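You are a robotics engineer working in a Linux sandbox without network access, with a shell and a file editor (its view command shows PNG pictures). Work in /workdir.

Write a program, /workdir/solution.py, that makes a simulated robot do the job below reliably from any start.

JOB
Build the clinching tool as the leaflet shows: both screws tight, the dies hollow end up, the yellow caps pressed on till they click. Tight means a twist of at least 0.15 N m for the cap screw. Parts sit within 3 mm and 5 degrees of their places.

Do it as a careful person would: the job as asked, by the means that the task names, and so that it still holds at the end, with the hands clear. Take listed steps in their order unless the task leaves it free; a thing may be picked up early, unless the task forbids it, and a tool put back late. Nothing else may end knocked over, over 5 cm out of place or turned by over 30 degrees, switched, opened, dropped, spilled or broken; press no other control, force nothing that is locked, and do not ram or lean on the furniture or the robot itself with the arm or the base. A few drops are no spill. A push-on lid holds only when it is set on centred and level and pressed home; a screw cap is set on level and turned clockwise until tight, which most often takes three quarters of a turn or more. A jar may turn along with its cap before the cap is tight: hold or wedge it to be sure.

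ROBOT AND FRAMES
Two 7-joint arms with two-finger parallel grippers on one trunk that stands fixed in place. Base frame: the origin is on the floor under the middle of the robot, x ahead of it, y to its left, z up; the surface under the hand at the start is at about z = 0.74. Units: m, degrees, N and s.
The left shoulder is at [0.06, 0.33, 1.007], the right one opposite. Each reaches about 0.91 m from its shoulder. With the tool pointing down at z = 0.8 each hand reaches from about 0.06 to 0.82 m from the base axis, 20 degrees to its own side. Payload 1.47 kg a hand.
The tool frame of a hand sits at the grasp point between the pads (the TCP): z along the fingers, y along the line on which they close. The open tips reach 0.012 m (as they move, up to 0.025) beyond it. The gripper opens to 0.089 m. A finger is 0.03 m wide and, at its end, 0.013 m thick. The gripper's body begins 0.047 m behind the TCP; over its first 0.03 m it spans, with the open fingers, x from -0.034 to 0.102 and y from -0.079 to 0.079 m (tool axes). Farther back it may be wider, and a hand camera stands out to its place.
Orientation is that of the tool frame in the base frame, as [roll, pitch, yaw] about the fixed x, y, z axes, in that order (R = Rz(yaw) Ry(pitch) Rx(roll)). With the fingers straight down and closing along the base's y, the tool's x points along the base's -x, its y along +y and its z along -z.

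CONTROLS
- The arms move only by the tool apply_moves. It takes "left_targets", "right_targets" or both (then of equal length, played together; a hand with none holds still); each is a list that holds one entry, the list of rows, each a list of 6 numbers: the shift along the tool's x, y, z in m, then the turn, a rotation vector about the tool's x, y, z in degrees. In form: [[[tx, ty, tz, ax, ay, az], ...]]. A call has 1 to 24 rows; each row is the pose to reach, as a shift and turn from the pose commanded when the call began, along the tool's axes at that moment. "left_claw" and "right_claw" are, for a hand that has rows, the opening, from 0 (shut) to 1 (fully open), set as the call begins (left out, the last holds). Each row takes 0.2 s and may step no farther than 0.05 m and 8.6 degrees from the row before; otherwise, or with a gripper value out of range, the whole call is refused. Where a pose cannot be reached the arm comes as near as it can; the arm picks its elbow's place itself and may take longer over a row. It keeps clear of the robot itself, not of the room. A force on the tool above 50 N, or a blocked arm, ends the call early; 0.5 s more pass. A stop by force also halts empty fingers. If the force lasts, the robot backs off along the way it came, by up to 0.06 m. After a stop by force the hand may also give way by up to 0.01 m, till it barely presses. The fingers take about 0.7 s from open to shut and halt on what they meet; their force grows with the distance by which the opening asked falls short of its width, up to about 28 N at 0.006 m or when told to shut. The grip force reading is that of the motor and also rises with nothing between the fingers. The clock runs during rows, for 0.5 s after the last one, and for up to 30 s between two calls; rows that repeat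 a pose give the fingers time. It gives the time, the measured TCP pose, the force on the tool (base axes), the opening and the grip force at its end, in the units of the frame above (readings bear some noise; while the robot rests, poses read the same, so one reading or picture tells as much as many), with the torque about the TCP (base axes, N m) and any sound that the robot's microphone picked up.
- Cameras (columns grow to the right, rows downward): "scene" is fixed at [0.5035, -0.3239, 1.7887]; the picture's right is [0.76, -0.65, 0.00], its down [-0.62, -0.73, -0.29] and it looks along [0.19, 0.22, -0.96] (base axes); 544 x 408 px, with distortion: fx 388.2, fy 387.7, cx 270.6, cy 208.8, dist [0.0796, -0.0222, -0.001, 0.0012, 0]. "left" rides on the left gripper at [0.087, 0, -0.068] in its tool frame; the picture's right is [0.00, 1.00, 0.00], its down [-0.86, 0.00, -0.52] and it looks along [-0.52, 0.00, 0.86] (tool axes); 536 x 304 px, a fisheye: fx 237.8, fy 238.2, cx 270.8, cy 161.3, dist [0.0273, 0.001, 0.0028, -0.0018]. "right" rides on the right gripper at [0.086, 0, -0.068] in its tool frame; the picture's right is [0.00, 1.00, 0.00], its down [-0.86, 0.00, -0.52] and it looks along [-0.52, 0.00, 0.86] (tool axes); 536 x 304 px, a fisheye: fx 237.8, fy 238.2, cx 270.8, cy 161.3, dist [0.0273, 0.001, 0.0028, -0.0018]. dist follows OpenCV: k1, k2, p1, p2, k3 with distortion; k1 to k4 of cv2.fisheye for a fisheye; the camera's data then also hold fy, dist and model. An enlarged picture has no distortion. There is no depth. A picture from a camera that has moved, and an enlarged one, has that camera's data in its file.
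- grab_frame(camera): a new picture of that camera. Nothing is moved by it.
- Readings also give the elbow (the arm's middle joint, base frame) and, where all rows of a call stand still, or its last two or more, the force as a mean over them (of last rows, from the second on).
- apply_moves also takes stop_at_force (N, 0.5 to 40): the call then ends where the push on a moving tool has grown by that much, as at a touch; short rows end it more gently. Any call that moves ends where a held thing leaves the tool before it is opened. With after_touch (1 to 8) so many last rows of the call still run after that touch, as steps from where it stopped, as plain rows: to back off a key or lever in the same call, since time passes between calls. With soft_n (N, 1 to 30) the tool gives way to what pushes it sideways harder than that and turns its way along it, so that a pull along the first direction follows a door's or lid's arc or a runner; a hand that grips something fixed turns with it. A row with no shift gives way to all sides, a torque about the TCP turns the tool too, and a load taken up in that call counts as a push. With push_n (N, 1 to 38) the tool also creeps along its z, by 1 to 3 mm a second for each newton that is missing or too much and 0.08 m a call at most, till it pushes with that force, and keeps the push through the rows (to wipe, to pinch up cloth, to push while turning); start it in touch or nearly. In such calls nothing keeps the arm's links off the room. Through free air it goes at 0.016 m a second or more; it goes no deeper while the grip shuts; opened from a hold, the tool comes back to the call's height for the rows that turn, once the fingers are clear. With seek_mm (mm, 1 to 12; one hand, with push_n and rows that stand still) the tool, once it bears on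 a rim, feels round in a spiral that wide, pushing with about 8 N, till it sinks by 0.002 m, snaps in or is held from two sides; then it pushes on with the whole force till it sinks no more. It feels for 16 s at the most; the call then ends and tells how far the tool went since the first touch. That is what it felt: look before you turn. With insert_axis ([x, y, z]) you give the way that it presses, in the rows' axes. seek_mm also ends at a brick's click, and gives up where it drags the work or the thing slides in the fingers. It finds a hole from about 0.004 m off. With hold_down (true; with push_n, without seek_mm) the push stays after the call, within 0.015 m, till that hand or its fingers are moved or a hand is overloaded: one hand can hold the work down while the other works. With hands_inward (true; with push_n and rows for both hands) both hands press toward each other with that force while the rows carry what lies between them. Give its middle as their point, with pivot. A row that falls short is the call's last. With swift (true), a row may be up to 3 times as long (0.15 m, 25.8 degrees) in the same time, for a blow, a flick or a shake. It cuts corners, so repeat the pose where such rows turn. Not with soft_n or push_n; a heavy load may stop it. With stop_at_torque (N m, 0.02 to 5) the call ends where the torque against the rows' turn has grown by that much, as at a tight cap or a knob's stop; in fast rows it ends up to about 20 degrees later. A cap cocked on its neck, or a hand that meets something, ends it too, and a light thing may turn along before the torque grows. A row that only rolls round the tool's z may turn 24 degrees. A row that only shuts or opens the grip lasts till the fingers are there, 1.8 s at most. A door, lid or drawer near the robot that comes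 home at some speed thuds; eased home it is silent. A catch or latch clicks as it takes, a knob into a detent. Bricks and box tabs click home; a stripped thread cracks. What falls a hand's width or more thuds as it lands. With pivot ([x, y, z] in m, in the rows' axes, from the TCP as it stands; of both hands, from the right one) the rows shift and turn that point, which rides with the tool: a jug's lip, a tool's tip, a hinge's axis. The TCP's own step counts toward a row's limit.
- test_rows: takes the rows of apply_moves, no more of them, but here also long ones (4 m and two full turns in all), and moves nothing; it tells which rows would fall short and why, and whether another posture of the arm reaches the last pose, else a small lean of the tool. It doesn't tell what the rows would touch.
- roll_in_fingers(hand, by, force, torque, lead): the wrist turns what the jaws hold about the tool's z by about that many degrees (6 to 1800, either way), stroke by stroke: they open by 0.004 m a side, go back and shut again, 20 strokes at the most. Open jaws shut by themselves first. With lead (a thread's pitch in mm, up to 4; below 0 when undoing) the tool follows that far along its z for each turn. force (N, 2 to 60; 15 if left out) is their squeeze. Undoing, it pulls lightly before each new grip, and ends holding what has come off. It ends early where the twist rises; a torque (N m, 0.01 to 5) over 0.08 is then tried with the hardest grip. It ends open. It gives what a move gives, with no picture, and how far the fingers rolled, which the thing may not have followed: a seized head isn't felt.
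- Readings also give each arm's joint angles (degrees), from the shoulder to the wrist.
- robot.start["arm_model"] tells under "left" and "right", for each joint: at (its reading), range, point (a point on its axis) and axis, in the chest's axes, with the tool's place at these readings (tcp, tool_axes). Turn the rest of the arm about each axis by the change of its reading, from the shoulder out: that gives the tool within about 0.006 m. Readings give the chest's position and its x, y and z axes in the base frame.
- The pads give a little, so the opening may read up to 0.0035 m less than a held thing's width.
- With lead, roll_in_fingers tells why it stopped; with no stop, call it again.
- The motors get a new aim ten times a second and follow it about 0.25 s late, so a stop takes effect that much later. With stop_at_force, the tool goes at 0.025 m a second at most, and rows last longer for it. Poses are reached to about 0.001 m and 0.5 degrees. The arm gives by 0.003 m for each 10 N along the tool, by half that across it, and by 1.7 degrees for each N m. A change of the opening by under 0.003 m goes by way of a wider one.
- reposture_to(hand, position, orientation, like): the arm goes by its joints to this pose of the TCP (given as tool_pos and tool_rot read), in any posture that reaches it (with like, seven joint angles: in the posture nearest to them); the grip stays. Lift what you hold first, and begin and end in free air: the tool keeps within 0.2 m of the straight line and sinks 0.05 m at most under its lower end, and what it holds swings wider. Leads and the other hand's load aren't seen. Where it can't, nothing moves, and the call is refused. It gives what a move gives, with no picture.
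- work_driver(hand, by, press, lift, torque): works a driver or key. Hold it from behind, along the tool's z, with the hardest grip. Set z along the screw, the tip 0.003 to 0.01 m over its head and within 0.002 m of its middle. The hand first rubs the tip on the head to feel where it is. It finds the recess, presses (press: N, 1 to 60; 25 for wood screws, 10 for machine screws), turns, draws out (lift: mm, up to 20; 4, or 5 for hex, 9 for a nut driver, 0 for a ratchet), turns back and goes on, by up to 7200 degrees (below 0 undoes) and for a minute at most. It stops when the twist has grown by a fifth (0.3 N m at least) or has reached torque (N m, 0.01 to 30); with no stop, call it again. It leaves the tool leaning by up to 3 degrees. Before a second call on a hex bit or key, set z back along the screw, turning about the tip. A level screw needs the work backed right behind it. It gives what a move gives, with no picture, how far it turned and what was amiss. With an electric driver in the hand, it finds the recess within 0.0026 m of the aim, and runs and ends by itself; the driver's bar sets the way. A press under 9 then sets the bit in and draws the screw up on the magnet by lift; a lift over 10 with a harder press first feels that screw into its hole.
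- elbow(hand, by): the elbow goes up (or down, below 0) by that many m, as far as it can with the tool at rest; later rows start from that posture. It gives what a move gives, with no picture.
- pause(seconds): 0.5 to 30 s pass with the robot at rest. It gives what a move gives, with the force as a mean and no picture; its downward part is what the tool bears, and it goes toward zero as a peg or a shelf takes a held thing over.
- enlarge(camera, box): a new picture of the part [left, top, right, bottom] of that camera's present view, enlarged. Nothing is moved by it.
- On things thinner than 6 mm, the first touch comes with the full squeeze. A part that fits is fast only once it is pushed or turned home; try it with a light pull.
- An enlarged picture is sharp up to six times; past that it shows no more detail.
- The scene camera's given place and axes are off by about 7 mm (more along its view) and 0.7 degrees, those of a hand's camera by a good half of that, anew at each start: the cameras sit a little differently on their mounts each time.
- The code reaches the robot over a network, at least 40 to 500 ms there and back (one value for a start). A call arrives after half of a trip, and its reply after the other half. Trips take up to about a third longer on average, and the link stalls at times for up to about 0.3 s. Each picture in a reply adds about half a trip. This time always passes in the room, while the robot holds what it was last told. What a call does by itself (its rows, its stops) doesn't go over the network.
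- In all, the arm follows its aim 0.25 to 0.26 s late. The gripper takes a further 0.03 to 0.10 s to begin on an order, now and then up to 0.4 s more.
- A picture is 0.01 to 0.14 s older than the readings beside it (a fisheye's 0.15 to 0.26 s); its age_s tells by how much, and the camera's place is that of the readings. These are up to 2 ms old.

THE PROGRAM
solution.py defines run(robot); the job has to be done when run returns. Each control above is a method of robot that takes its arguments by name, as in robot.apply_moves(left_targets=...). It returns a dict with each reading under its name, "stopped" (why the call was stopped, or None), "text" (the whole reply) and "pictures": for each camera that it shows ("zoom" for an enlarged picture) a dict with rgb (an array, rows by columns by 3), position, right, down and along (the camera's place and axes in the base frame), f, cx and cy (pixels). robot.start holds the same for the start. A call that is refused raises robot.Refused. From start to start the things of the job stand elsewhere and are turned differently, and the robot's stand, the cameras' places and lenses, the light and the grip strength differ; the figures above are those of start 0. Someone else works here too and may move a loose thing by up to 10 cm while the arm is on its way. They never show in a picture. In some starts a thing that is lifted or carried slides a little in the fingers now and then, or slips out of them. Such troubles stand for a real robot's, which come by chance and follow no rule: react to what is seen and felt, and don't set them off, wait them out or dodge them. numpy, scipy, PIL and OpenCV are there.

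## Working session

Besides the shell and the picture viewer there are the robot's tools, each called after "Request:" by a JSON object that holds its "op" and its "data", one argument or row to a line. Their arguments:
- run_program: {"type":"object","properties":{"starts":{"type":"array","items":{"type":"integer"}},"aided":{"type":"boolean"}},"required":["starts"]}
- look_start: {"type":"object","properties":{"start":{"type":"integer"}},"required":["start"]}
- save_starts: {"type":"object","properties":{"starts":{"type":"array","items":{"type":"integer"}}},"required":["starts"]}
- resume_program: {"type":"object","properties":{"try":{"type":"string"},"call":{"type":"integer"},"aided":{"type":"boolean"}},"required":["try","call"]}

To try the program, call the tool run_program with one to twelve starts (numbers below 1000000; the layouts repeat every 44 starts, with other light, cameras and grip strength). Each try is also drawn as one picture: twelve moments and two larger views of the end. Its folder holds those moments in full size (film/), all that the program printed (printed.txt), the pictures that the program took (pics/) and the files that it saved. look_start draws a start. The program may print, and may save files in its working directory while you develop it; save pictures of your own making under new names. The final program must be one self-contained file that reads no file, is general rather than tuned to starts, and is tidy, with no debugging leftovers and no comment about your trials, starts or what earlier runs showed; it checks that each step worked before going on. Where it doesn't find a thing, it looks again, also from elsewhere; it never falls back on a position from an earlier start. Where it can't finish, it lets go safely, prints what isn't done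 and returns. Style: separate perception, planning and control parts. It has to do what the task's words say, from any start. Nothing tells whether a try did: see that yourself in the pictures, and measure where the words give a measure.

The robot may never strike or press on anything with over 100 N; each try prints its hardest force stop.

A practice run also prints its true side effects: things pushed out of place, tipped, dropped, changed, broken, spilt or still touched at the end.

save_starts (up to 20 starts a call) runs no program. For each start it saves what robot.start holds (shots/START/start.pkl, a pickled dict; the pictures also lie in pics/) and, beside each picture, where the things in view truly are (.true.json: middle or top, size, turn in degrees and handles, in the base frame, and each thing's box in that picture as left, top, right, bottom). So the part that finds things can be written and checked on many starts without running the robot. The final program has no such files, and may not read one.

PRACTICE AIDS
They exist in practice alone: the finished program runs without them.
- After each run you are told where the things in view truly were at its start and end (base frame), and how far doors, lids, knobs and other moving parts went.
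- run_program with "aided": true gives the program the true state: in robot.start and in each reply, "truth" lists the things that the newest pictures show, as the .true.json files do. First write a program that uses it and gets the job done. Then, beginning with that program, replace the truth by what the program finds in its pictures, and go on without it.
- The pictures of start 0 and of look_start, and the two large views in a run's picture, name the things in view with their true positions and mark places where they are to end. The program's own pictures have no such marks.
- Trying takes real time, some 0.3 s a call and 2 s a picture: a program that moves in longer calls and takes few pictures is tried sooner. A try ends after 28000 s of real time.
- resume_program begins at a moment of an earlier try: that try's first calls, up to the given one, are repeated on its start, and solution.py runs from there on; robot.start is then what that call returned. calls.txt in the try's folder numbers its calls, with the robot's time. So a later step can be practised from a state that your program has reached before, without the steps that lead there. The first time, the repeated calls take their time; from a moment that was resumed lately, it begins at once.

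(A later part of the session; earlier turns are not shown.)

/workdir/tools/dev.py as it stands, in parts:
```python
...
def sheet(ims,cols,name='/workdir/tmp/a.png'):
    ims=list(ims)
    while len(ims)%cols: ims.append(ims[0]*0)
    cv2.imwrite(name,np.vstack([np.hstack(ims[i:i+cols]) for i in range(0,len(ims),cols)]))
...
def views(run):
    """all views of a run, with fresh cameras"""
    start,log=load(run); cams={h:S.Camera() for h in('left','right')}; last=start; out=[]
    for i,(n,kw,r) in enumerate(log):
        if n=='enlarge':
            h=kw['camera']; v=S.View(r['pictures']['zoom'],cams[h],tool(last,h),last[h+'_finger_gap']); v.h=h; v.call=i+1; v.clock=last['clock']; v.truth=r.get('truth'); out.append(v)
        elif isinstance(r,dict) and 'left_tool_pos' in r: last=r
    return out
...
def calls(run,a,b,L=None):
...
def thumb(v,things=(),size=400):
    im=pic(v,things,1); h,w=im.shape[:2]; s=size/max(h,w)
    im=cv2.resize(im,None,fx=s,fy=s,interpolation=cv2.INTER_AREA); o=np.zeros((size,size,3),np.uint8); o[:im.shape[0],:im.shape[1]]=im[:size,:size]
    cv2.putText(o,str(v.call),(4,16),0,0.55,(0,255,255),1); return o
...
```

```bash
cd /workdir; cat src/e_planning.py; grep -n -i -B12 -A6 "slipp" runs/036_start62/trace.txt | cut -c1-220 | head -50
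```

```text
# ======================================================================================
# Planning: where a hand can go, how it takes hold of a thing, and from where it looks
# ======================================================================================

JAW_PLAY = 0.006            # between an open pad and the thing
HEADROOM = 0.02
MOST_LEAN, MOST_SPIN = 56, 140


class Relief:
    """The heights of the bench and its things on a grid. What is above it can be lowered straight to there."""

    CELL, CORNER, SIZE = 0.002, (0.0, -1.2), (700, 1200)

    def __init__(self, things):
        self.things = things
        self.height = np.full(self.SIZE, TABLE_HEIGHT, np.float32)
        self._widened = {}
        for thing in things:
            low = np.maximum(self._cell(thing.hull.min(0) - self.CELL), 0)
            high = np.add(self._cell(thing.hull.max(0) + self.CELL), 1)
            window = self.height[low[0]:high[0], low[1]:high[1]]
            plan = (np.indices(window.shape).reshape(2, -1).T + low) * self.CELL + self.CORNER
            back, sky = inverse(thing.pose), thing.centre + 1000 * UP
            for solid in thing.kind.shape.solids:
                enter, leave = solid.crossing(mapped(back, np.pad(plan, [(0, 0), (0, 1)])), mapped(back, sky), -0.0002)
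                np.maximum(window, np.where(leave > enter, leave * sky[2], 0).reshape(window.shape), out=window)

    def _cell(self, points):
        return [((points[..., k] - self.CORNER[k]) / self.CELL + 0.5).astype(np.int32) for k in (0, 1)]

    def _under(self, grid, points):
        row, column = self._cell(points)
        return grid.take(row * self.SIZE[1] + column, mode="clip")

    def lift(self, points, margin):
        """By how much each set of points must rise to clear all that is within a margin beside it."""
        if margin not in self._widened:
            disc = cv2.getStructuringElement(cv2.MORPH_ELLIPSE, (2 * round(margin / self.CELL) + 1,) * 2)
            self._widened[margin] = cv2.dilate(self.height, disc)
        return np.max(self._under(self._widened[margin], points) - points[..., 2], -1)

    def free_radius(self, spots):
        distance = cv2.distanceTransform(np.uint8(self.height < TABLE_HEIGHT + 0.001), cv2.DIST_L2, 5)
        return self._under(distance, spots) * self.CELL


@lru_cache(maxsize=None)
def probes(width):
    """Points on a gripper that is open for a width: on its pads, on its knuckles and on the rest."""
    gap = min(width + 2 * JAW_PLAY, FULL_GAP)
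    boxes = gripper(gap)
    pads = np.concatenate([box.creases(0.004)[:, 0] for box in boxes[:2]])
    pads = pads[pads[:, 2] > fingertip(gap) - 0.025] + (fingertip(width) - fingertip(gap)) * UP
    knuckles, body = (np.concatenate([part(spacing)[:, 0] for box in group for part in (box.creases, box.skin)])
                      for group, spacing in ((boxes[:4], 0.012), (boxes[4:], 0.024)))
    return pads, knuckles[knuckles[:, 2] < fingertip(gap) - 0.02], body


class Reach:
    """What one arm can reach with its elbow up."""

    def __init__(self, shoulder):
        self.shoulder = shoulder
        self.refused = []           # poses of the tool that the robot said it would fall short of

    def wrist(self, tools):
        """Where the wrist joint is, and how far the hand is spun from pointing its camera outward."""
        along = z_axis(tools)
        back = origin(tools) - 0.247 * along
        outward = unit((back - self.shoulder) * [1, 1, 0])
        outward = unit(outward - along * np.sum(outward * along, -1, keepdims=True))
        return back - 0.076 * outward, heading(np.einsum("...i,...ij->...j", outward, axes(tools)))

    def strain(self, tools, rise=0.0):
        """How awkward poses are, also when raised somewhat; infinite where they are out of reach."""
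        wrist, spin = self.wrist(tools)
        lean = angle(z_axis(tools), -UP)
        spans = np.stack([np.linalg.norm(wrist + up * UP - self.shoulder, axis=-1) for up in (0, rise)])
        near, far = spans.min(0), spans.max(0)
        stretch = np.maximum(far - 0.59, 0) + np.maximum(0.2 - near, 0)
        cost = (lean / 30) ** 2 + 0.4 * (spin / 100) ** 2 + stretch / 0.04
        possible = (lean < MOST_LEAN) & (abs(spin) < MOST_SPIN) & (near > 0.115) & (far < 0.634)
        for pose in self.refused:
            alike = np.einsum("...ij,ij->...", axes(tools), axes(pose)) > 1 + 2 * np.cos(np.radians(25))
            possible &= ~alike | (np.linalg.norm(origin(tools) - origin(pose), axis=-1) > 0.1)
        return np.where(possible, cost, np.inf)

    def bulk(self, tools, width):
        """Points on the gripper's body and under the wrist."""
        housing = np.concatenate([0.055 * circle(0.055, 0.025) - 0.03 * UP, 0.03 * circle(0.03, 0.025) - 0.06 * UP])
        return np.concatenate([mapped(tools, probes(width)[2]), self.wrist(tools)[0][..., None, :] + housing], -2)

    def course(self, start, end):
        """Poses on an arc round the shoulder, a row apart, that keep the hand's spin within its range."""
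        def polar(tool):
            offset = origin(tool) - self.shoulder
            local = axes(turn("z", -heading(offset)) @ tool)
            lean = swing(-UP, local[:, 2])
            spin = heading(rotation(-lean) @ local[:, 0])
            return np.r_[heading(offset), np.hypot(*offset[:2]), tool[2, 3], spin, lean]

        def poses(count):
            values = np.linspace(polar(start), polar(end), count + 1)
            local = frame(values[:, 1:3] @ [[1, 0, 0], [0, 0, 1]], rotation(values[:, 4:])) @ turn("z", values[:, 3])
            return shifted(turn("z", values[:, 0]) @ local @ turn("x", 180), self.shoulder * [1, 1, 0])

        fine = poses(40)
        return poses(max(1, int(np.ceil(40 * rows_needed(fine[:-1], fine[1:]).max()))))

    def flight(self, relief, start, end, width, load):
        """A course that keeps above everything. The load is a cloud of points in the tool's axes."""
        poses = self.course(start, end)
        points = np.concatenate([self.bulk(poses, width), mapped(poses, np.concatenate([*probes(width)[:2], load]))], 1)
        lifts = relief.lift(points, 0.026)
        for thing in relief.things:
            if thing.loose:     # it may have been moved since it was seen
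                near = np.linalg.norm((points - thing.centre)[..., :2], axis=-1) < 0.1 + thing.kind.shape.radius / 2
                lifts = np.maximum(lifts, np.max(np.where(near, thing.hull[:, 2].max() - points[..., 2] - 0.01, -1), 1))
        needed = poses[:, 2, 3] + np.maximum(lifts + HEADROOM, 0)
        poses[:, 2, 3] = np.minimum(np.maximum.accumulate(needed), np.maximum.accumulate(needed[::-1])[::-1])
        return np.concatenate([poses, end[None]])


def rows_needed(start, end, stride=0.042, sweep=7.6):
    turned = np.linalg.norm(rotation_vector(axes(inverse(start) @ end)), axis=-1)
    return np.maximum(np.linalg.norm(origin(end) - origin(start), axis=-1) / stride, turned / sweep)


SIGHT = unit(np.array([-0.37, 0.0, 0.93]))      # the middle of the camera's view past the open fingers


def viewpoints(reach, relief, start, point, distance, direction=-UP, spin=None):
    """Poses for a look at a point, roughly along a direction, with their costs; the best first."""
    spins, tilts, ranges = combinations(np.arange(-120, 121, 20), np.arange(-40, 56, 8), [1, 1.2, 1.45])
    tools = turn("z", heading(point - reach.shoulder) + spins) @ turn("x", 180) @ turn("y", tilts)
    sight = axes(tools) @ SIGHT
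    tools = shifted(tools, point - distance * ranges[:, None] * sight - axes(tools) @ CAMERA_PLACE)
    points = np.concatenate([reach.bulk(tools, FULL_GAP), mapped(tools, probes(FULL_GAP)[0])], 1)
    cost = 0.5 * reach.strain(tools) + angle(sight, direction) / 12 + 4 * (ranges - 1)
    cost += rows_needed(start, tools) / 25 if spin is None else abs(spins - spin) / 25
    cost[relief.lift(points, 0.026) > -HEADROOM] = np.inf
    return [(cost[i], tools[i]) for i in np.argsort(cost) if np.isfinite(cost[i])]


@dataclass
class Grasps:
    """Ways to hold a kind of thing, one per row."""
    tools: np.ndarray           # the tool's pose in the thing's axes
    widths: np.ndarray
    bearings: np.ndarray        # how long a stretch of it lies well within the pads
    levers: np.ndarray          # from the middle of that stretch to the centre of gravity, in the tool's axes

    def __getitem__(self, index):
        return Grasps(self.tools[index], self.widths[index], self.bearings[index], self.levers[index])


@lru_cache(maxsize=None)
def grasps_of(kind):
    found = []
    cloud = kind.shape.cloud[::len(kind.shape.cloud) // 500 + 1].astype(np.float32)
    for hold in kind.holds:
        tip, length = fingertip(hold.width), hold.top - hold.bottom
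        heights = hold.bottom + length * ticks(length, max(0.004, length / 7))
        pitch, height, across, depth = combinations(np.arange(-170, 181, 10), heights,
                                                    [-0.011, -0.005, 0, 0.005, 0.011], [0.003, 0.006, 0.0095])
        tools = frame(np.outer(height, UP)) @ turn("y", pitch) @ turn("x", 180)
        tools = tools @ frame(np.c_[-across, 0 * across, depth - tip])
        line = mapped(inverse(tools), np.outer(hold.bottom + length * ticks(length, 0.001), UP))
        off_middle = abs(line - (tip - PAD_LENGTH / 2) * UP)
        within = np.minimum(PAD_WIDTH / 2 - off_middle[..., 0], PAD_LENGTH / 2 - off_middle[..., 2])
        share = np.clip(within / 0.004, 0, 1)
        bearings = share.mean(1) * length * (2 if hold.flat else 1)
        middles = np.sum(share[..., None] * line, 1) / share.sum(1, keepdims=True)
        for base in hold.frames:
            back = inverse(base @ tools)
            x, y, z = np.moveaxis(mapped(back.astype(np.float32), cloud), -1, 0)
            in_a_finger = (abs(y) > hold.width / 2 + 0.001) & (abs(x) < PAD_WIDTH / 2 + 0.003) & (z < tip + 0.003)
            keep = ~np.any(in_a_finger | (z < -0.038), 1) & (bearings > 0.0024)
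            levers = mapped(back, kind.balance * UP) - middles
            found.append([(base @ tools)[keep], np.full(keep.sum(), hold.width), bearings[keep], levers[keep]])
    return Grasps(*map(np.concatenate, zip(*found)))


def twins(kind, pose):
    """The poses in which a thing looks the same and that differ for a hand."""
    if kind.period:
        return pose @ turn("z", np.arange(0, 360, kind.period))
    if abs(z_axis(pose)[2]) > 0.9:
        return pose @ turn("z", np.arange(0, 360, 30))
    return pose @ turn("z", heading(axes(pose).T @ UP) + np.array([0, 180]))


def grasp_costs(reach, relief, kind, grasps, poses, rise, slack=0.0):
    """The cost of each grasp (rows) on a thing in each of some poses (columns); infinite where it won't do."""
    costs = np.full((len(grasps.widths), len(poses)), np.inf)
    upright = z_axis(grasps.tools) @ poses[:, 2, :3].T < -np.cos(np.radians(MOST_LEAN))
    for width in np.unique(grasps.widths):
        pads, knuckles, _ = probes(width)
        for pairs in batches(np.argwhere(upright & (grasps.widths == width)[:, None]), 400):
            some = grasps[pairs[:, 0]]
            tools = poses[pairs[:, 1]] @ some.tools
            torque = kind.weight * np.sum(np.cross(some.levers, [0, 1, 0]) * tools[:, 2, :3], 1)
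            lift = relief.lift(mapped(tools, pads), 0.002)
            cost = reach.strain(tools, rise) + (torque / (6 * some.bearings)) ** 2 + 2 * tools[:, 2, 1] ** 2
            cost += np.where(lift < slack - 0.0012, 400 * np.maximum(lift + 0.004, 0), np.inf)
            live = np.isfinite(cost)
            fingers, bulk = mapped(tools[live], knuckles), reach.bulk(tools[live], width)
            tight = np.maximum(relief.lift(fingers, 0.004), relief.lift(bulk, 0.012)) > slack - 0.004
            close = np.maximum(relief.lift(fingers, 0.012), relief.lift(bulk, 0.026)) > -0.01
            costs[tuple(pairs[live].T)] = np.where(tight, np.inf, cost[live] + close)
    return costs


def holding_costs(grasps):
    """Firm grasps with the thing on the tool's axis cost least."""
    off_axis = abs(origin(inverse(grasps.tools))[:, 0]) * z_axis(grasps.tools)[:, 2] ** 8
    return 0.012 / np.minimum(grasps.bearings, 0.03) + 25 * off_axis


def staging_poses(reaches, relief, outline, thing, rolls):
    """Poses on free spots of the bench in which a thing may be set down."""
    spots = np.column_stack(combinations(np.arange(0.25, 0.9, 0.02), np.arange(-0.7, 0.7, 0.02), 0))
    room = np.minimum(relief.free_radius(spots), inside(outline, spots) - 0.02) - thing.kind.shape.radius
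    spots, room = spots[room > 0.015], room[room > 0.015]
    if not len(spots):
        return
    distances = np.stack([np.linalg.norm((spots - reach.shoulder)[:, :2], axis=1) for reach in reaches])
    stretch = (np.maximum(abs(distances - 0.5) - 0.08, 0) / 0.07) ** 2
    crowding = 40 * np.maximum(0.1 - room, 0)
    errand = 2 * np.linalg.norm((spots - thing.centre)[:, :2], axis=1)
    for index in sorted({np.argmin(crowding + stretch.sum(0)), *np.argmin(crowding + errand + stretch, 1)}):
        for roll in rolls:
            yaws = np.arange(0, 360 if roll else thing.kind.period or 1, 45)
            yield from shifted(resting(thing.kind, roll, yaws, TABLE_HEIGHT), spots[index])


@dataclass
class Move:
    """A pick and a place by one arm."""
    cost: float
    arm: int = 0
    grasp: Grasps = None
    pick: np.ndarray = None     # the tool's pose
    goal: np.ndarray = None     # the thing's pose at the end
    seated: bool = False        # the goal is its seat, not a stop on the way


def plan_move(reaches, bench, thing, seat=None, slack=0.0):
    """The next move that takes a thing toward a seat or, without one, out of the way."""
    kind, grasps, relief = thing.kind, grasps_of(thing.kind), Relief(bench.others(thing))
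    holding = holding_costs(grasps)

    def end(pose, slack=0.0):
        poses = twins(kind, pose)
        costs = np.stack([grasp_costs(reach, relief, kind, grasps, poses, 0.06, slack) for reach in reaches])
        return costs.min(2), np.int8(costs.argmin(2)), poses

    def cheapest(first, last, seated=False):
        costs = first[0] + last[0] + holding
        best = np.unravel_index(costs.argmin(), costs.shape)
        grasp = grasps[best[1]]
        return Move(costs[best], best[0], grasp, first[2][first[1][best]] @ grasp.tools, last[2][last[1][best]], seated)

    here, stops = end(thing.pose), [] if seat is None else [(end(seat, slack), 0)]
    moves = [cheapest(here, stops[0][0], True) if stops else Move(np.inf)]
    if moves[0].cost > 6 and np.isfinite(here[0]).any():
        rolls = [roll for roll in kind.stages if roll < max(100, tilt(thing.pose))]
        for pose in sorted(staging_poses(reaches, relief, bench.outline, thing, rolls), key=tilt):
            stage = end(pose)
            onward = tilt(pose) / 30 if seat is None else min(cheapest(stage, stop).cost + rest for stop, rest in stops)
            if tilt(pose) < tilt(thing.pose) - 20:      # any such step toward upright is a gain
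                onward = min(onward, 30 + tilt(pose) / 10)
            stops.append((stage, onward + 3))
            moves.append(cheapest(here, stage))
            moves[-1].cost += onward + 3
    return min(moves, key=lambda move: move.cost)


def find_obstacle(reaches, bench, thing, seat, slack):
    """A loose thing that keeps another from being taken to its seat; the other itself if there is none."""
    def distance(other):
        gaps = np.linalg.norm(other.hull[:, None, :2] - np.r_[thing.hull, [origin(seat)]][:, :2], axis=-1)
        return gaps.min()

    near = sorted((other for other in bench.others(thing) if other.loose and other.kind is not KEY), key=distance)
    for count, other in enumerate(near[:4], 1):
        if distance(other) > 0.12:
            break
        if np.isfinite(plan_move(reaches, Bench(bench.outline, bench.others(*near[:count])), thing, seat, slack).cost):
            return other
    return thing


def plan_setting_down(reach, bench, thing, grasp, rolls):
    """Poses in which a thing that is held can be set down, the best first."""
    relief = Relief(bench.others(thing))
    stages = staging_poses([reach], relief, bench.outline, thing, rolls)
    poses = [twin for pose in stages for twin in twins(thing.kind, pose)]
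    costs = grasp_costs(reach, relief, thing.kind, grasp, np.reshape(poses, (-1, 4, 4)), 0.06)[0]
    return [poses[i] for i in np.argsort(costs) if np.isfinite(costs[i])]


def presses_on(thing):
    """Ways to set the shut fingertips on a thing's top, as grasps of no width."""
    cloud = mapped(thing.pose, thing.kind.shape.cloud)
    off_balance = np.linalg.norm((cloud - mapped(thing.pose, thing.kind.balance * UP))[:, :2], axis=1)
    top = cloud[np.argmax(cloud[:, 2] - 0.1 * off_balance)]
    spins, leans = combinations(np.arange(0, 360, 15), [-40, -25, -10, 0, 10, 25, 40])
    edges = np.outer(np.sign(leans), [-0.013, 0, 0]) + fingertip(0) * UP
    tools = frame(top) @ turn("z", spins) @ turn("x", 180) @ turn("y", leans) @ frame(-edges)
    return Grasps(inverse(thing.pose) @ tools, np.zeros(len(tools)), np.ones(len(tools)), np.zeros((len(tools), 3)))


def plan_drag(reaches, bench, thing):
    """A stroke of the fingertips on a thing's top that draws it to where it is easier to grip."""
    kind, relief, presses = thing.kind, Relief(bench.others(thing)), presses_on(thing)
    cloud, moves = mapped(thing.pose, kind.shape.cloud), [Move(np.inf)]
    for shift in np.concatenate([length * circle(length, 1) for length in (0.02, 0.04, 0.07)]):
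        poses = shifted(thing.pose, np.outer(np.linspace(0, 1, 5), shift))
        rubs = relief.lift(mapped(poses, kind.shape.cloud), 0)
        if rubs.max() > max(rubs[0], 0) + 0.002 or inside(bench.outline, cloud + shift).min() < 0.04:
            continue
        costs = np.stack([grasp_costs(reach, relief, kind, presses, poses, 0.04).max(1) for reach in reaches])
        if np.isfinite(costs.min()):
            arm, best = np.unravel_index(costs.argmin(), costs.shape)
            gripping = min(grasp_costs(reach, relief, kind, grasps_of(kind), twins(kind, poses[-1]), 0.06).min()
                           for reach in reaches)
            crowding = np.mean([relief.lift((cloud + shift)[:, None], margin) > 0.003 for margin in (0.012, 0.026)])
            moves.append(Move(costs.min() + min(gripping, 30) + 10 * crowding, arm, presses[best],
                              thing.pose @ presses.tools[best], poses[-1]))
    return min(moves, key=lambda move: move.cost)


STROKE_STEP = 20


def stroke_costs(reach, relief, grasps, head, least=4):
    """The key's poses round a screw head, clockwise, and the costs (grasp, first pose, length) of strokes."""
    poses = frame(head) @ turn("z", -np.arange(0, 360, STROKE_STEP))
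    single = grasp_costs(reach, relief, KEY, grasps, poses, 0.03)
    worst = np.maximum.accumulate(np.stack([np.roll(single, -k, 1) for k in range(13)], -1), -1)
    worst[..., :least] = np.inf
    return poses, worst - 0.15 * np.arange(13)


def plan_key(reaches, bench, key, heads):
    """The arm and the grip on the key's handle with which it can be turned in each of the heads.
    The hand's camera should see the tip past the handle."""
    grasps, relief, poses = grasps_of(KEY), Relief(bench.others(key)), twins(KEY, key.pose)
    grasps = grasps[(grasps.widths == KEY.holds[0].width) & (angle(z_axis(grasps.tools), -UP) < 25)]
    handle, cameras = KEY.shape.solids[1], mapped(grasps.tools, CAMERA_PLACE)
    crossings = [handle.crossing(cameras, height * UP, 0) for height in (0.01, 0.02, 0.03)]
    hidden = [4, 2, 0.5] @ np.array([leave > enter for enter, leave in crossings])
    costs = np.stack([grasp_costs(reach, relief, KEY, grasps, poses, 0.07) + (holding_costs(grasps) + hidden)[:, None]
                      + sum(stroke_costs(reach, relief, grasps, head)[1].min((1, 2)) for head in heads)[:, None]
                      for reach in reaches])
    arm, grasp, twin = np.unravel_index(costs.argmin(), costs.shape)
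    return Move(costs.min(), arm, grasps[grasp], poses[twin] @ grasps.tools[grasp], poses[twin], True)


def aligned(thing, goal):
    """The goal, for a round thing spun so that it takes the least turning to get there."""
    if thing.kind.period:
        return goal
    return frame(origin(goal), rotation(swing(z_axis(thing.pose), z_axis(goal))) @ axes(thing.pose))


def aligned_twin(thing, goal):
    """Of a goal and its twin, the one that is turned most like the thing."""
    return min(twins(thing.kind, goal), key=lambda twin: angle(twin[:3, 0], thing.pose[:3, 0]))


def way_in(tool):
    """The direction in which an open hand comes down on a thing: downward, but along the pads."""
    return unit(tool[:3, 1] * tool[2, 1] - UP)


def stand_off(tool, grasp, thing, relief, headroom=0.025):
    """The pose over a grasp at which the open pads are above the thing and all that is near them.
    Pads that are under an overhang of the thing come and go along the tool's axis."""
    pads, back, way = mapped(tool, probes(grasp.widths)[0]), inverse(thing.pose), way_in(tool)
    if thing.kind.shape.hides(mapped(back, pads), mapped(back, origin(tool) - way)).any():
        way = z_axis(tool) / -tool[2, 2]
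    return shifted(tool, -way * (max(relief.lift(pads, 0.014), 0.03) + headroom))


def jaw_gap(grasp):
    return grasp.widths + 2 * JAW_PLAY


47- 403   771 stroke True calls 11 peak 0.35 
48- 406   780 fit_in_hand q0.61 d(-0.5 0.6 3.7)mm (-0.2 -0.2 -0.0)deg 
49- 408   782 fit_in_hand q0.70 d(-0.3 0.4 -0.1)mm (-0.2 -0.1 0.1)deg 
50- 416   796 lower short -1.8 calls 3 F[-0.84  2.35  2.28]  
51- 420   801 track hex key True q0.79 d(0.3 0.9 -0.0)mm (0.5 0.2 0.3)deg 
52- 420   801 plan_move die L c2.3 seat w16 b6 lean0/0 spin-53/-46 
53- 428   815 track die True q0.84 d(0.6 -0.4 -0.0)mm (0.0 0.0 0.0)deg 
54- 436   830 fit_in_hand q0.68 d(-0.3 0.6 -0.4)mm (0.1 -0.5 0.0)deg 
55- 444   842 lower short 0.5 calls 3 F[-2.13  2.33  6.47]  
56- 448   847 find_on_seat die q0.70 d(-0.3 0.0 -0.6)mm (-0.0 -0.2 0.0)deg 
57- 448   847 plan_move die R c2.2 seat w16 b6 lean0/0 spin-3/46 
58- 457   867 track die True q0.74 d(1.0 0.2 -0.0)mm (-0.0 0.0 -0.0)deg 
59: 464   879 TROUBLE the die has slipped out of the fingers 
60- 464   879 recover done 
61- 477   896 can_follow NO 
62- 480   900 find_on_seat die none 
63- 480   900 discover die none [3.9s]
64- 480   900 unexplained 4 views (0.46,0.13) (0.37,0.13) (0.43,0.36) (0.35,0.29) 
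65- 494   928 find_on_seat die none 
```

```bash
cd /workdir; cat src/b_models.py | sed -n 75,194p
```

```text
BASE_TOP, BLOCK_TOP = 0.025, 0.043
SCREW_X, DIE_X, PILLAR_X = 0.040, 0.014, 0.084
THREAD_PITCH, THREAD_DEPTH, SCREW_LENGTH = 0.00125, 0.0057, 0.032

BASE_SLAB = slab(0.23, 0.11, 0.003, BASE_TOP)
BLOCK_SLAB = slab(0.108, 0.04, 0, 0.018)
PLATE_SLAB = slab(0.208, 0.044, 0, 0.016)
RACK_SLAB = slab(0.24, 0.05, 0.003, 0.018)
REST_FOOT = slab(0.149, 0.069, 0, 0.0037)

BASE = Kind("base", Shape(
    [slab(0.28, 0.12, 0, 0.003), BASE_SLAB] + [slab(0.08, 0.008, BASE_TOP, 0.031, y=y) for y in both(0.0244)],
    bores(0.0081, both(PILLAR_X), (BASE_TOP, 1)) + bores(0.004, both(SCREW_X), (BASE_TOP, 1))),
    (GREY,), deck=BASE_SLAB)
LEAFLET = Kind("leaflet", Shape(
    [slab(0.42, 0.19, 0, 0.003),
     Box((-0.21, 0, 0), (0.21, 0.003, 0.305), frame((0, -0.0965, 0.0015)) @ turn("x", -30))]),
    (BEIGE, GREY), period=360)
RACK = Kind("rack", Shape([slab(0.272, 0.046, 0, 0.003), RACK_SLAB]), (BEIGE,), deck=RACK_SLAB)
REST = Kind("rest", Shape([REST_FOOT] + [slab(0.0155, 0.0655, 0.0037, 0.0256, x) for x in both(0.056)]),
            (BEIGE,), deck=REST_FOOT)
HOLDER = Kind("key holder", Shape([slab(0.0635, 0.0353, 0, 0.003), slab(0.0318, 0.0318, 0.003, 0.0495)],
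                                  bores(0.0042, [0], (0.0495, 1))), (BEIGE,))

KEY = Kind("hex key", Shape([Cylinder(0.0031, 0, 0.1155),
                             Box((-0.0415, -0.009, 0.1155), (0.0415, 0.009, 0.1335), rounding=0.004)]),
           (RED,), bare=0.115, rolls=(0, 90, 180), stages=(90,), weight=1.0, balance=0.118,
           holds=(Hold(0.018, 0.118, 0.133, frame(np.outer([-0.008, 0, 0.008], [1, 0, 0])), flat=True),
                  Hold(0.006, 0.02, 0.11, turn("z", [90]))))
BLOCK = Kind("die block", Shape(
    [BLOCK_SLAB], bores(0.0044, both(SCREW_X), (0, -1), (0.018, 1)) + bores(0.0083, both(DIE_X), (0, -1), (0.018, 1))),
    (GREY,), deck=BLOCK_SLAB, rolls=(0, 90), stages=(0, 45), weight=4.9, balance=0.009,
    holds=(Hold(0.04, 0, 0.018, flat=True),
           Hold(0.018, -0.02, 0.02, frame(0.009 * UP) @ turn("x", [90, -90]), flat=True)))
SCREW = Kind("cap screw", Shape([Cylinder(0.0038, 0, 0.024, bevel=0.0005), Cylinder(0.0065, 0.024, 0.032)],
                                bores(0.0036, [0], (0.032, 1))),
             (GREY,), 0, 2, rolls=(0, 35, 83, 180), stages=(0, 83, 110), weight=0.15, balance=0.02,
             holds=(Hold(0.013, 0.024, 0.032), Hold(0.0076, 0, 0.022),
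                    Hold(0.033, -0.004, 0.004, frame((0.002, 0, 0.016)) @ turn("y", -7) @ turn("x", [90, -90]))))
DIE = Kind("die", Shape([Cylinder(0.008, 0, 0.03)], bores(0.0045, [0], (0.03, 1))),
           (YELLOW, BEIGE), 0, 2, rolls=(0, 90, 180), stages=(0, 12, 90, 110), weight=0.5, balance=0.015,
           holds=(Hold(0.016, 0, 0.03), by_the_ends(0.008, 0.03)))
PILLAR = Kind("pillar", Shape([Cylinder(0.008, 0, 0.02), Cylinder(0.016, 0.02, 0.025), Cylinder(0.008, 0.025, 0.0965),
                               Cylinder(0.005, 0.103, 0.104)]),
              (GREY,), 0, 2, rolls=(0, 96), stages=(0, 96), weight=2.0, balance=0.045,
              holds=(Hold(0.016, 0.026, 0.096), Hold(0.016, 0, 0.019)))
SPRING = Kind("spring", Shape([Cylinder(0.0155, 0, 0.044)], bores(0.0086, [0], (0, -1), (0.044, 1))),
              (BLUE,), 0, 2, rolls=(0, 90), stages=(0, 90), weight=0.5, balance=0.022,
              holds=(Hold(0.031, 0, 0.044), by_the_ends(0.0155, 0.044)))
PLATE = Kind("punch plate", Shape(
    [PLATE_SLAB, Cylinder(0.011, 0.016, 0.046)]
    + [Cylinder(0.0053, -0.006, 0, x) for x in both(DIE_X)]
    + [Cylinder(0.0025, -0.014, -0.006, x) for x in both(DIE_X)],
    bores(0.0085, both(PILLAR_X), (0, -1), (0.016, 1))),
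    (GREY,), deck=PLATE_SLAB, rolls=(0, 36, 90, 111, 180), stages=(36, 150), weight=4.6, balance=0.011,
    holds=(Hold(0.044, 0, 0.016, flat=True), Hold(0.022, 0.016, 0.046, turn("z", np.arange(0, 180, 30))),
           Hold(0.016, -0.022, 0.022, frame((0.04, 0, 0.008)) @ turn("x", [90, -90]), flat=True)))
CAP = Kind("yellow cap", Shape([Cylinder(0.013, 0, 0.0195)], bores(0.008, [0], (0, -1))),
           (YELLOW,), 0, 2, rolls=(0, 90, 180), stages=(0, 20, 90, 110), weight=0.1, balance=0.011,
           holds=(Hold(0.026, 0, 0.0195), by_the_ends(0.013, 0.0195)))
ANYTHING = Kind("unknown thing", SCREW.shape, (GREY, BEIGE, YELLOW, BLUE, RED), holds=SCREW.holds)

# Large and plainly coloured things come first, so that they explain their pixels away.
FIXTURES = RACK, REST, HOLDER
PARTS = KEY, PLATE, BLOCK, SPRING, PILLAR, CAP, DIE, SCREW


@dataclass(eq=False)
class Step:
    """One picture of the leaflet: where a kind goes, in the axes of the base."""
    kind: Kind
    xs: tuple
    height: float               # of the part's own origin when it has been put in
    entry: float                # how far above that it first meets what guides it
    push: float                 # the force that takes it home
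    slack: float = 0.0          # it may be let go this far short, and drops the rest
    clicks: bool = False
    slides: bool = False        # nothing guides it along its own x
    roomy: bool = False         # it cannot jam, so where it stops early it bears on the rim


STEPS = (
    Step(BLOCK, (0,), BASE_TOP, 0.006, 6, slides=True),
    Step(SCREW, both(SCREW_X), BLOCK_TOP - 0.024 + THREAD_DEPTH, 0.0183, 5, slack=0.013, roomy=True),
    Step(DIE, both(DIE_X), BASE_TOP, 0.018, 12),
    Step(PILLAR, both(PILLAR_X), BASE_TOP - 0.02, 0.02, 12),
    Step(SPRING, both(PILLAR_X), 0.03, 0.079, 5, slack=0.02),
    Step(PLATE, (0,), 0.074, 0.035, 6),
    Step(CAP, both(PILLAR_X), 0.094, 0.015, 14, clicks=True))
KEY_RETURN = Step(KEY, (0,), 0.004, 0.0455, 4, slack=0.01, roomy=True)      # in the axes of its holder


# The gripper, in the tool's axes.
FULL_GAP, PAD_WIDTH, PAD_LENGTH = 0.0889, 0.03, 0.04
CAMERA_PLACE = np.array([0.0865, 0.0, -0.0678])


def fingertip(gap):
    """How far the tips reach beyond the TCP at an opening."""
    return np.sqrt(0.055 ** 2 - (gap / 2 - 0.0089) ** 2) - 0.03


@lru_cache(maxsize=None)
def gripper(gap):
    half, tip = gap / 2, fingertip(gap)
    fingers = [Box((-0.015, s * half, tip - PAD_LENGTH), (0.015, s * (half + 0.013), tip)) for s in both(1)]
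    knuckles = [Box((-0.016, s * half, -0.047), (0.016, s * (half + 0.033), tip - PAD_LENGTH)) for s in both(1)]
    body = [slab(0.072, 0.11, -0.16, -0.047), slab(0.016, 0.162, -0.09, -0.045), slab(0.09, 0.09, -0.3, -0.16),
            slab(0.057, 0.04, -0.122, -0.08, x=-0.0285)]
    camera = [slab(0.085, 0.036, -0.13, -0.06, x=0.0725)]
    return fingers + knuckles + body + camera


@lru_cache(maxsize=None)
def gripper_in_view(gap):
    return Kind("gripper", Shape(gripper(gap)[:6]), (GREY,))
```

```bash
cd /workdir; cat > tmp/q.py <<'E'
exec(open('/workdir/tools/dev.py').read())
calls('036_start62',448,466)
V=views('036_start62')
sheet([thumb(v,size=400) for v in V if 446<=v.call<=482],4)
E
python tmp/q.py
```

```text
448 enlarge {}
449 test_rows {}
450 854 l app 21 0.3799 0.5494 1.1032 F-0.1 1.5 0.1 Tz0.03 g88.5/0 claw=1.0  
451 856 l app 5 0.3802 0.5493 1.1033 F-0.7 0.4 -0.1 Tz0.03 g88.5/0 claw=1.0  
452 857 l rep 0 0.3800 0.5503 1.1003 F-0.2 0.2 0.8 Tz-0.01 g88.5/0   
453 test_rows {}
454 test_rows {}
455 863 r app 21 0.5040 -0.0523 0.9388 F-0.4 -0.8 0.3 Tz0.03 g27.7/0 claw=0.31  
456 867 r app 16 0.2395 0.2468 0.8416 F-0.1 0.0 0.4 Tz0.00 g27.7/0 claw=0.31  
457 enlarge {}
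458 868 r app 2 0.2412 0.2508 0.8226 F0.1 -0.4 0.5 Tz-0.01 g27.7/0   
459 870 r app 2 0.2417 0.2503 0.8234 F-0.7 0.0 -0.3 Tz-0.01 g27.7/0   
460 872 r app 10 0.2398 0.2506 0.7872 F-0.1 -0.2 0.1 Tz-0.03 g27.7/0 force=5  
461 873 r app 2 0.2415 0.2500 0.7871 F-0.4 -0.5 -0.5 Tz-0.02 g27.7/0   
462 875 r app 3 0.2415 0.2500 0.7870 F0.6 -0.4 0.4 Tz-0.04 g15.8/21 claw=0.0  
463 877 r app 5 0.2415 0.2501 0.7989 F-0.2 0.3 -0.4 Tz0.01 g15.8/21 force=14  
464 879 r app 21 0.2670 0.2314 0.9019 F1.2 0.2 0.2 Tz0.02 g0.2/17  the held thing left the tool; the comman thud
465 test_rows {}
466 881 r elb 0 0.2655 0.2322 0.9014 F0.1 0.1 -0.9 Tz0.02 g0.2/18 by=0.2  
```

View /workdir/tmp/a.png

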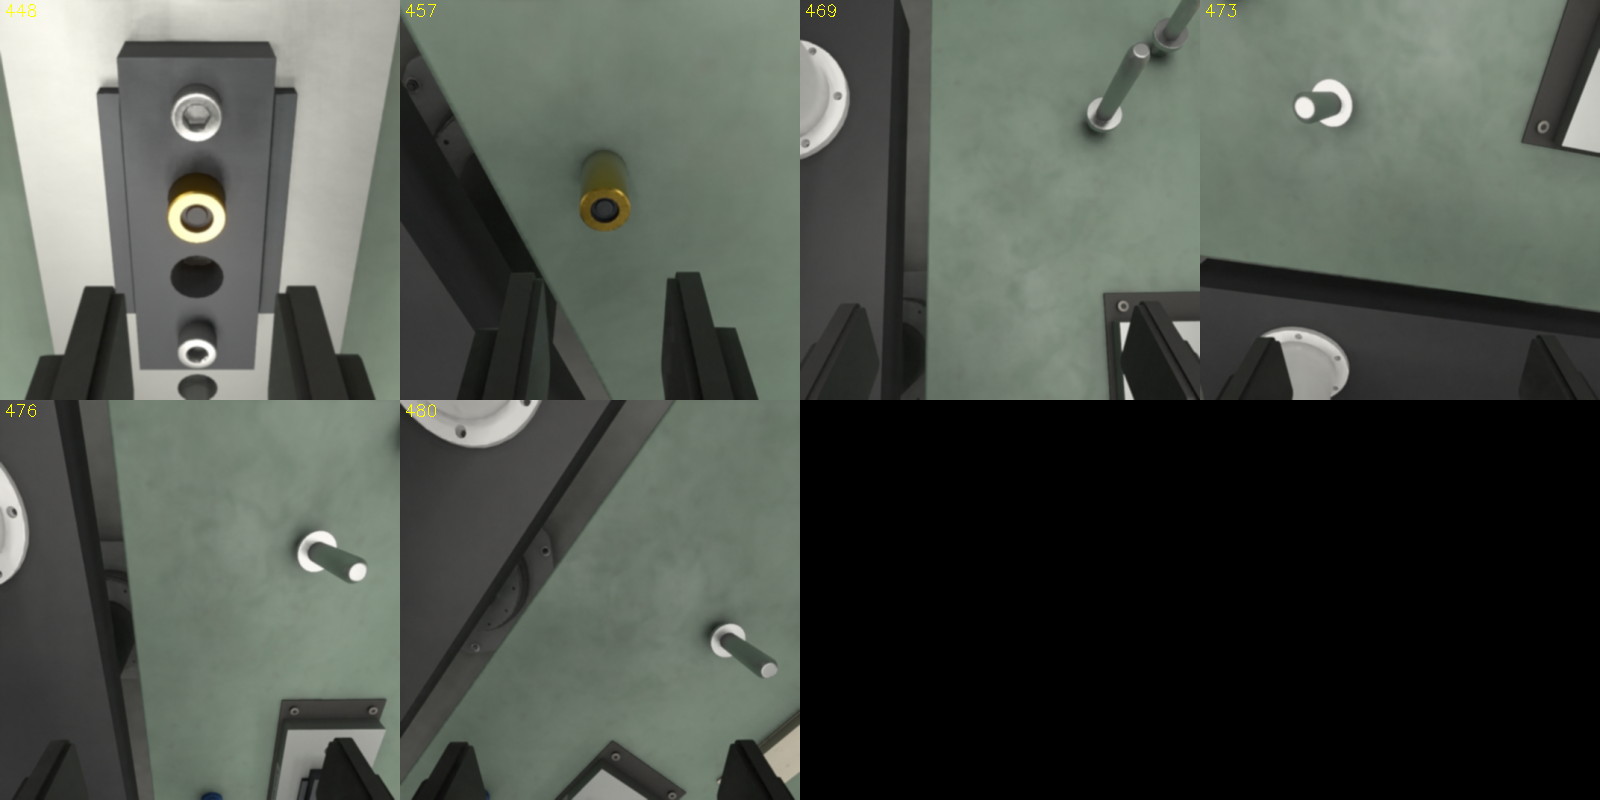

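```bash
cd /workdir; grep -n -B14 -A8 "cannot be turned" runs/036_start46/trace.txt | cut -c1-170 | head -70
```

```text
68- 468   839 fit_in_hand q0.76 d(-0.3 0.1 -0.2)mm (-0.0 -0.2 -0.1)deg 
69- 479   866 stroke False calls 16 peak 0.03 
70- 482   875 fit_in_hand q0.78 d(-0.1 -0.2 -0.1)mm (0.1 -0.1 0.1)deg 
71- 490   898 stroke False calls 11 peak 0.03 
72- 493   906 fit_in_hand q0.74 d(0.1 -0.1 0.0)mm (0.1 -0.0 -0.1)deg 
73- 504   932 stroke False calls 14 peak 0.03 
74- 507   941 fit_in_hand q0.73 d(-0.8 0.7 -0.6)mm (-0.3 -0.4 -0.1)deg 
75- 516   966 stroke False calls 12 peak 0.03 
76- 519   975 fit_in_hand q0.71 d(-0.4 -0.2 -0.1)mm (0.0 -0.2 0.1)deg 
77- 528   999 stroke False calls 12 peak 0.05 
78- 531  1008 fit_in_hand q0.76 d(-0.4 0.0 -0.1)mm (0.0 -0.2 -0.0)deg 
79- 540  1031 stroke False calls 12 peak 0.02 
80- 543  1040 fit_in_hand q0.79 d(-0.1 -0.1 -0.3)mm (0.1 -0.0 -0.0)deg 
81- 553  1058 stroke True calls 13 peak 0.36 
82: 553  1058 TROUBLE the key cannot be turned in this grip 
83- 557  1067 fit_in_hand q0.74 d(-0.6 0.0 -2.9)mm (0.0 -0.4 -0.1)deg 
84- 562  1077 lower short -0.5 calls 3 F[ 0.02 -0.14  3.17]  
85- 566  1081 track hex key True q0.80 d(-0.0 0.8 -0.0)mm (0.5 0.0 0.1)deg 
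86- 569  1088 recover done 
87- 569  1088 plan_key hex key R c2.9 seat w18 b30 lean9/9 spin-92/-92 
88- 573  1094 track hex key True q0.83 d(0.2 0.2 -0.1)mm (0.2 -0.0 0.0)deg 
89- 580  1110 fit_in_hand q0.69 d(1.8 0.1 1.0)mm (-0.0 0.9 0.1)deg 
90- 585  1122 stroke False calls 8 peak 0.02 
91: 585  1122 TROUBLE the key cannot be turned in this grip 
92- 589  1131 fit_in_hand q0.73 d(-1.1 -0.3 -0.4)mm (0.2 -0.6 -0.1)deg 
93- 597  1144 lower short -0.7 calls 3 F[-1.01 -0.02  3.51]  
94- 601  1148 track hex key True q0.81 d(0.3 0.7 -0.0)mm (0.6 -0.0 -0.1)deg 
95- 604  1154 recover done 
96- 604  1154 plan_key hex key R c2.9 seat w18 b30 lean9/9 spin-92/-92 
97- 608  1160 track hex key True q0.81 d(0.0 0.6 0.0)mm (0.1 -0.0 -0.0)deg 
98- 616  1177 fit_in_hand q0.67 d(1.1 0.6 2.6)mm (-0.2 0.8 0.0)deg 
99- 625  1193 stroke True calls 12 peak 0.36 
```

```bash
cd /workdir; cat runs/036_start44/printed.txt; grep -n  "stroke\|TROUBLE\|plan_key\|hex key" runs/036_start44/trace.txt | cut -c1-150 | head -90
```

```text
Trying to tighten the screws: the key cannot be turned in this grip.
Trying to tighten the screws: a screw does not come tight.
The clinching tool is built, with both screws at 0.33 N m or more.
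7:  95   124 discover hex key [ 0.6887 -0.5322  0.8091] T1 q0.80 
10: 105   169 discover hex key [ 0.6895 -0.5324  0.8093] T1 q0.79 
37: 333   530 plan_key hex key R c3.1 seat w18 b30 lean9/9 spin-74/-74 
38: 339   541 track hex key True q0.83 d(-0.2 0.2 0.0)mm (-0.4 0.2 0.1)deg 
40: 358   575 stroke True calls 14 peak 0.33 
43: 369   595 stroke False calls 11 peak 0.03 
44: 369   595 TROUBLE the key cannot be turned in this grip 
47: 385   621 track hex key False q0.04 d(0.0 0.0 0.0)mm (0.0 0.0 0.0)deg 
49: 398   642 discover hex key [ 0.6926 -0.5317  0.8068] T0 q0.65 
50: 398   642 plan_key hex key R c3.1 seat w18 b30 lean10/10 spin-75/-75 
51: 403   649 track hex key True q0.86 d(-0.4 2.0 -0.0)mm (-0.0 0.0 0.0)deg 
55: 422   686 stroke False calls 13 peak 0.03 
58: 432   708 stroke False calls 10 peak 0.03 
60: 438   722 stroke False calls 6 peak 0.03 
62: 445   739 stroke False calls 7 peak 0.03 
65: 453   756 stroke False calls 8 peak 0.02 
67: 461   774 stroke False calls 8 peak 0.03 
69: 468   789 stroke False calls 7 peak 0.04 
71: 478   806 stroke False calls 10 peak 0.02 
73: 487   821 stroke False calls 9 peak 0.03 
75: 494   834 stroke False calls 7 peak 0.01 
77: 501   847 stroke False calls 7 peak 0.03 
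79: 508   860 stroke False calls 7 peak 0.02 
81: 515   873 stroke False calls 7 peak 0.03 
83: 522   887 stroke False calls 7 peak 0.02 
85: 528   899 stroke False calls 6 peak 0.03 
87: 534   911 stroke False calls 6 peak 0.01 
89: 541   925 stroke False calls 7 peak 0.04 
91: 550   940 stroke False calls 9 peak 0.05 
93: 560   956 stroke False calls 10 peak 0.06 
95: 567   970 stroke False calls 7 peak 0.03 
97: 573   983 stroke False calls 6 peak 0.04 
99: 583   999 stroke False calls 10 peak 0.03 
101: 589  1011 stroke False calls 6 peak 0.03 
103: 597  1025 stroke False calls 8 peak 0.04 
104: 597  1025 TROUBLE a screw does not come tight 
107: 609  1047 track hex key False q0.00 d(0.0 0.0 0.0)mm (0.0 0.0 0.0)deg 
109: 622  1068 discover hex key [ 0.794  -0.4191  0.7494] T91 q0.78 
111: 637  1087 discover hex key [ 0.7904 -0.4181  0.749 ] T90 q0.76 
112: 637  1087 plan_move hex key R c14.6 stage[ 0.68 -0.61] T90 w6 b19 lean10/10 spin-1/81 
113: 642  1094 track hex key True q0.69 d(0.1 -0.0 0.0)mm (0.0 -0.0 0.0)deg 
115: 656  1115 track hex key True q0.74 d(-0.7 -0.5 -0.0)mm (-0.0 0.0 0.1)deg 
116: 656  1115 plan_move hex key R c9.8 seat w6 b4 lean40/50 spin-89/37 
117: 663  1126 track hex key True q0.62 d(0.8 0.9 0.0)mm (0.0 -0.0 -0.0)deg 
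121: 680  1156 track hex key True q0.64 d(0.3 0.1 -0.1)mm (-1.5 -0.7 0.2)deg 
122: 680  1156 plan_key hex key R c2.9 seat w18 b30 lean12/12 spin-76/-76 
123: 686  1163 track hex key True q0.83 d(0.8 0.5 0.1)mm (-0.2 0.3 -0.2)deg 
125: 702  1195 stroke True calls 12 peak 0.41 
128: 715  1216 track hex key True q0.81 d(0.1 0.3 -0.0)mm (-0.1 0.4 -0.0)deg 
```

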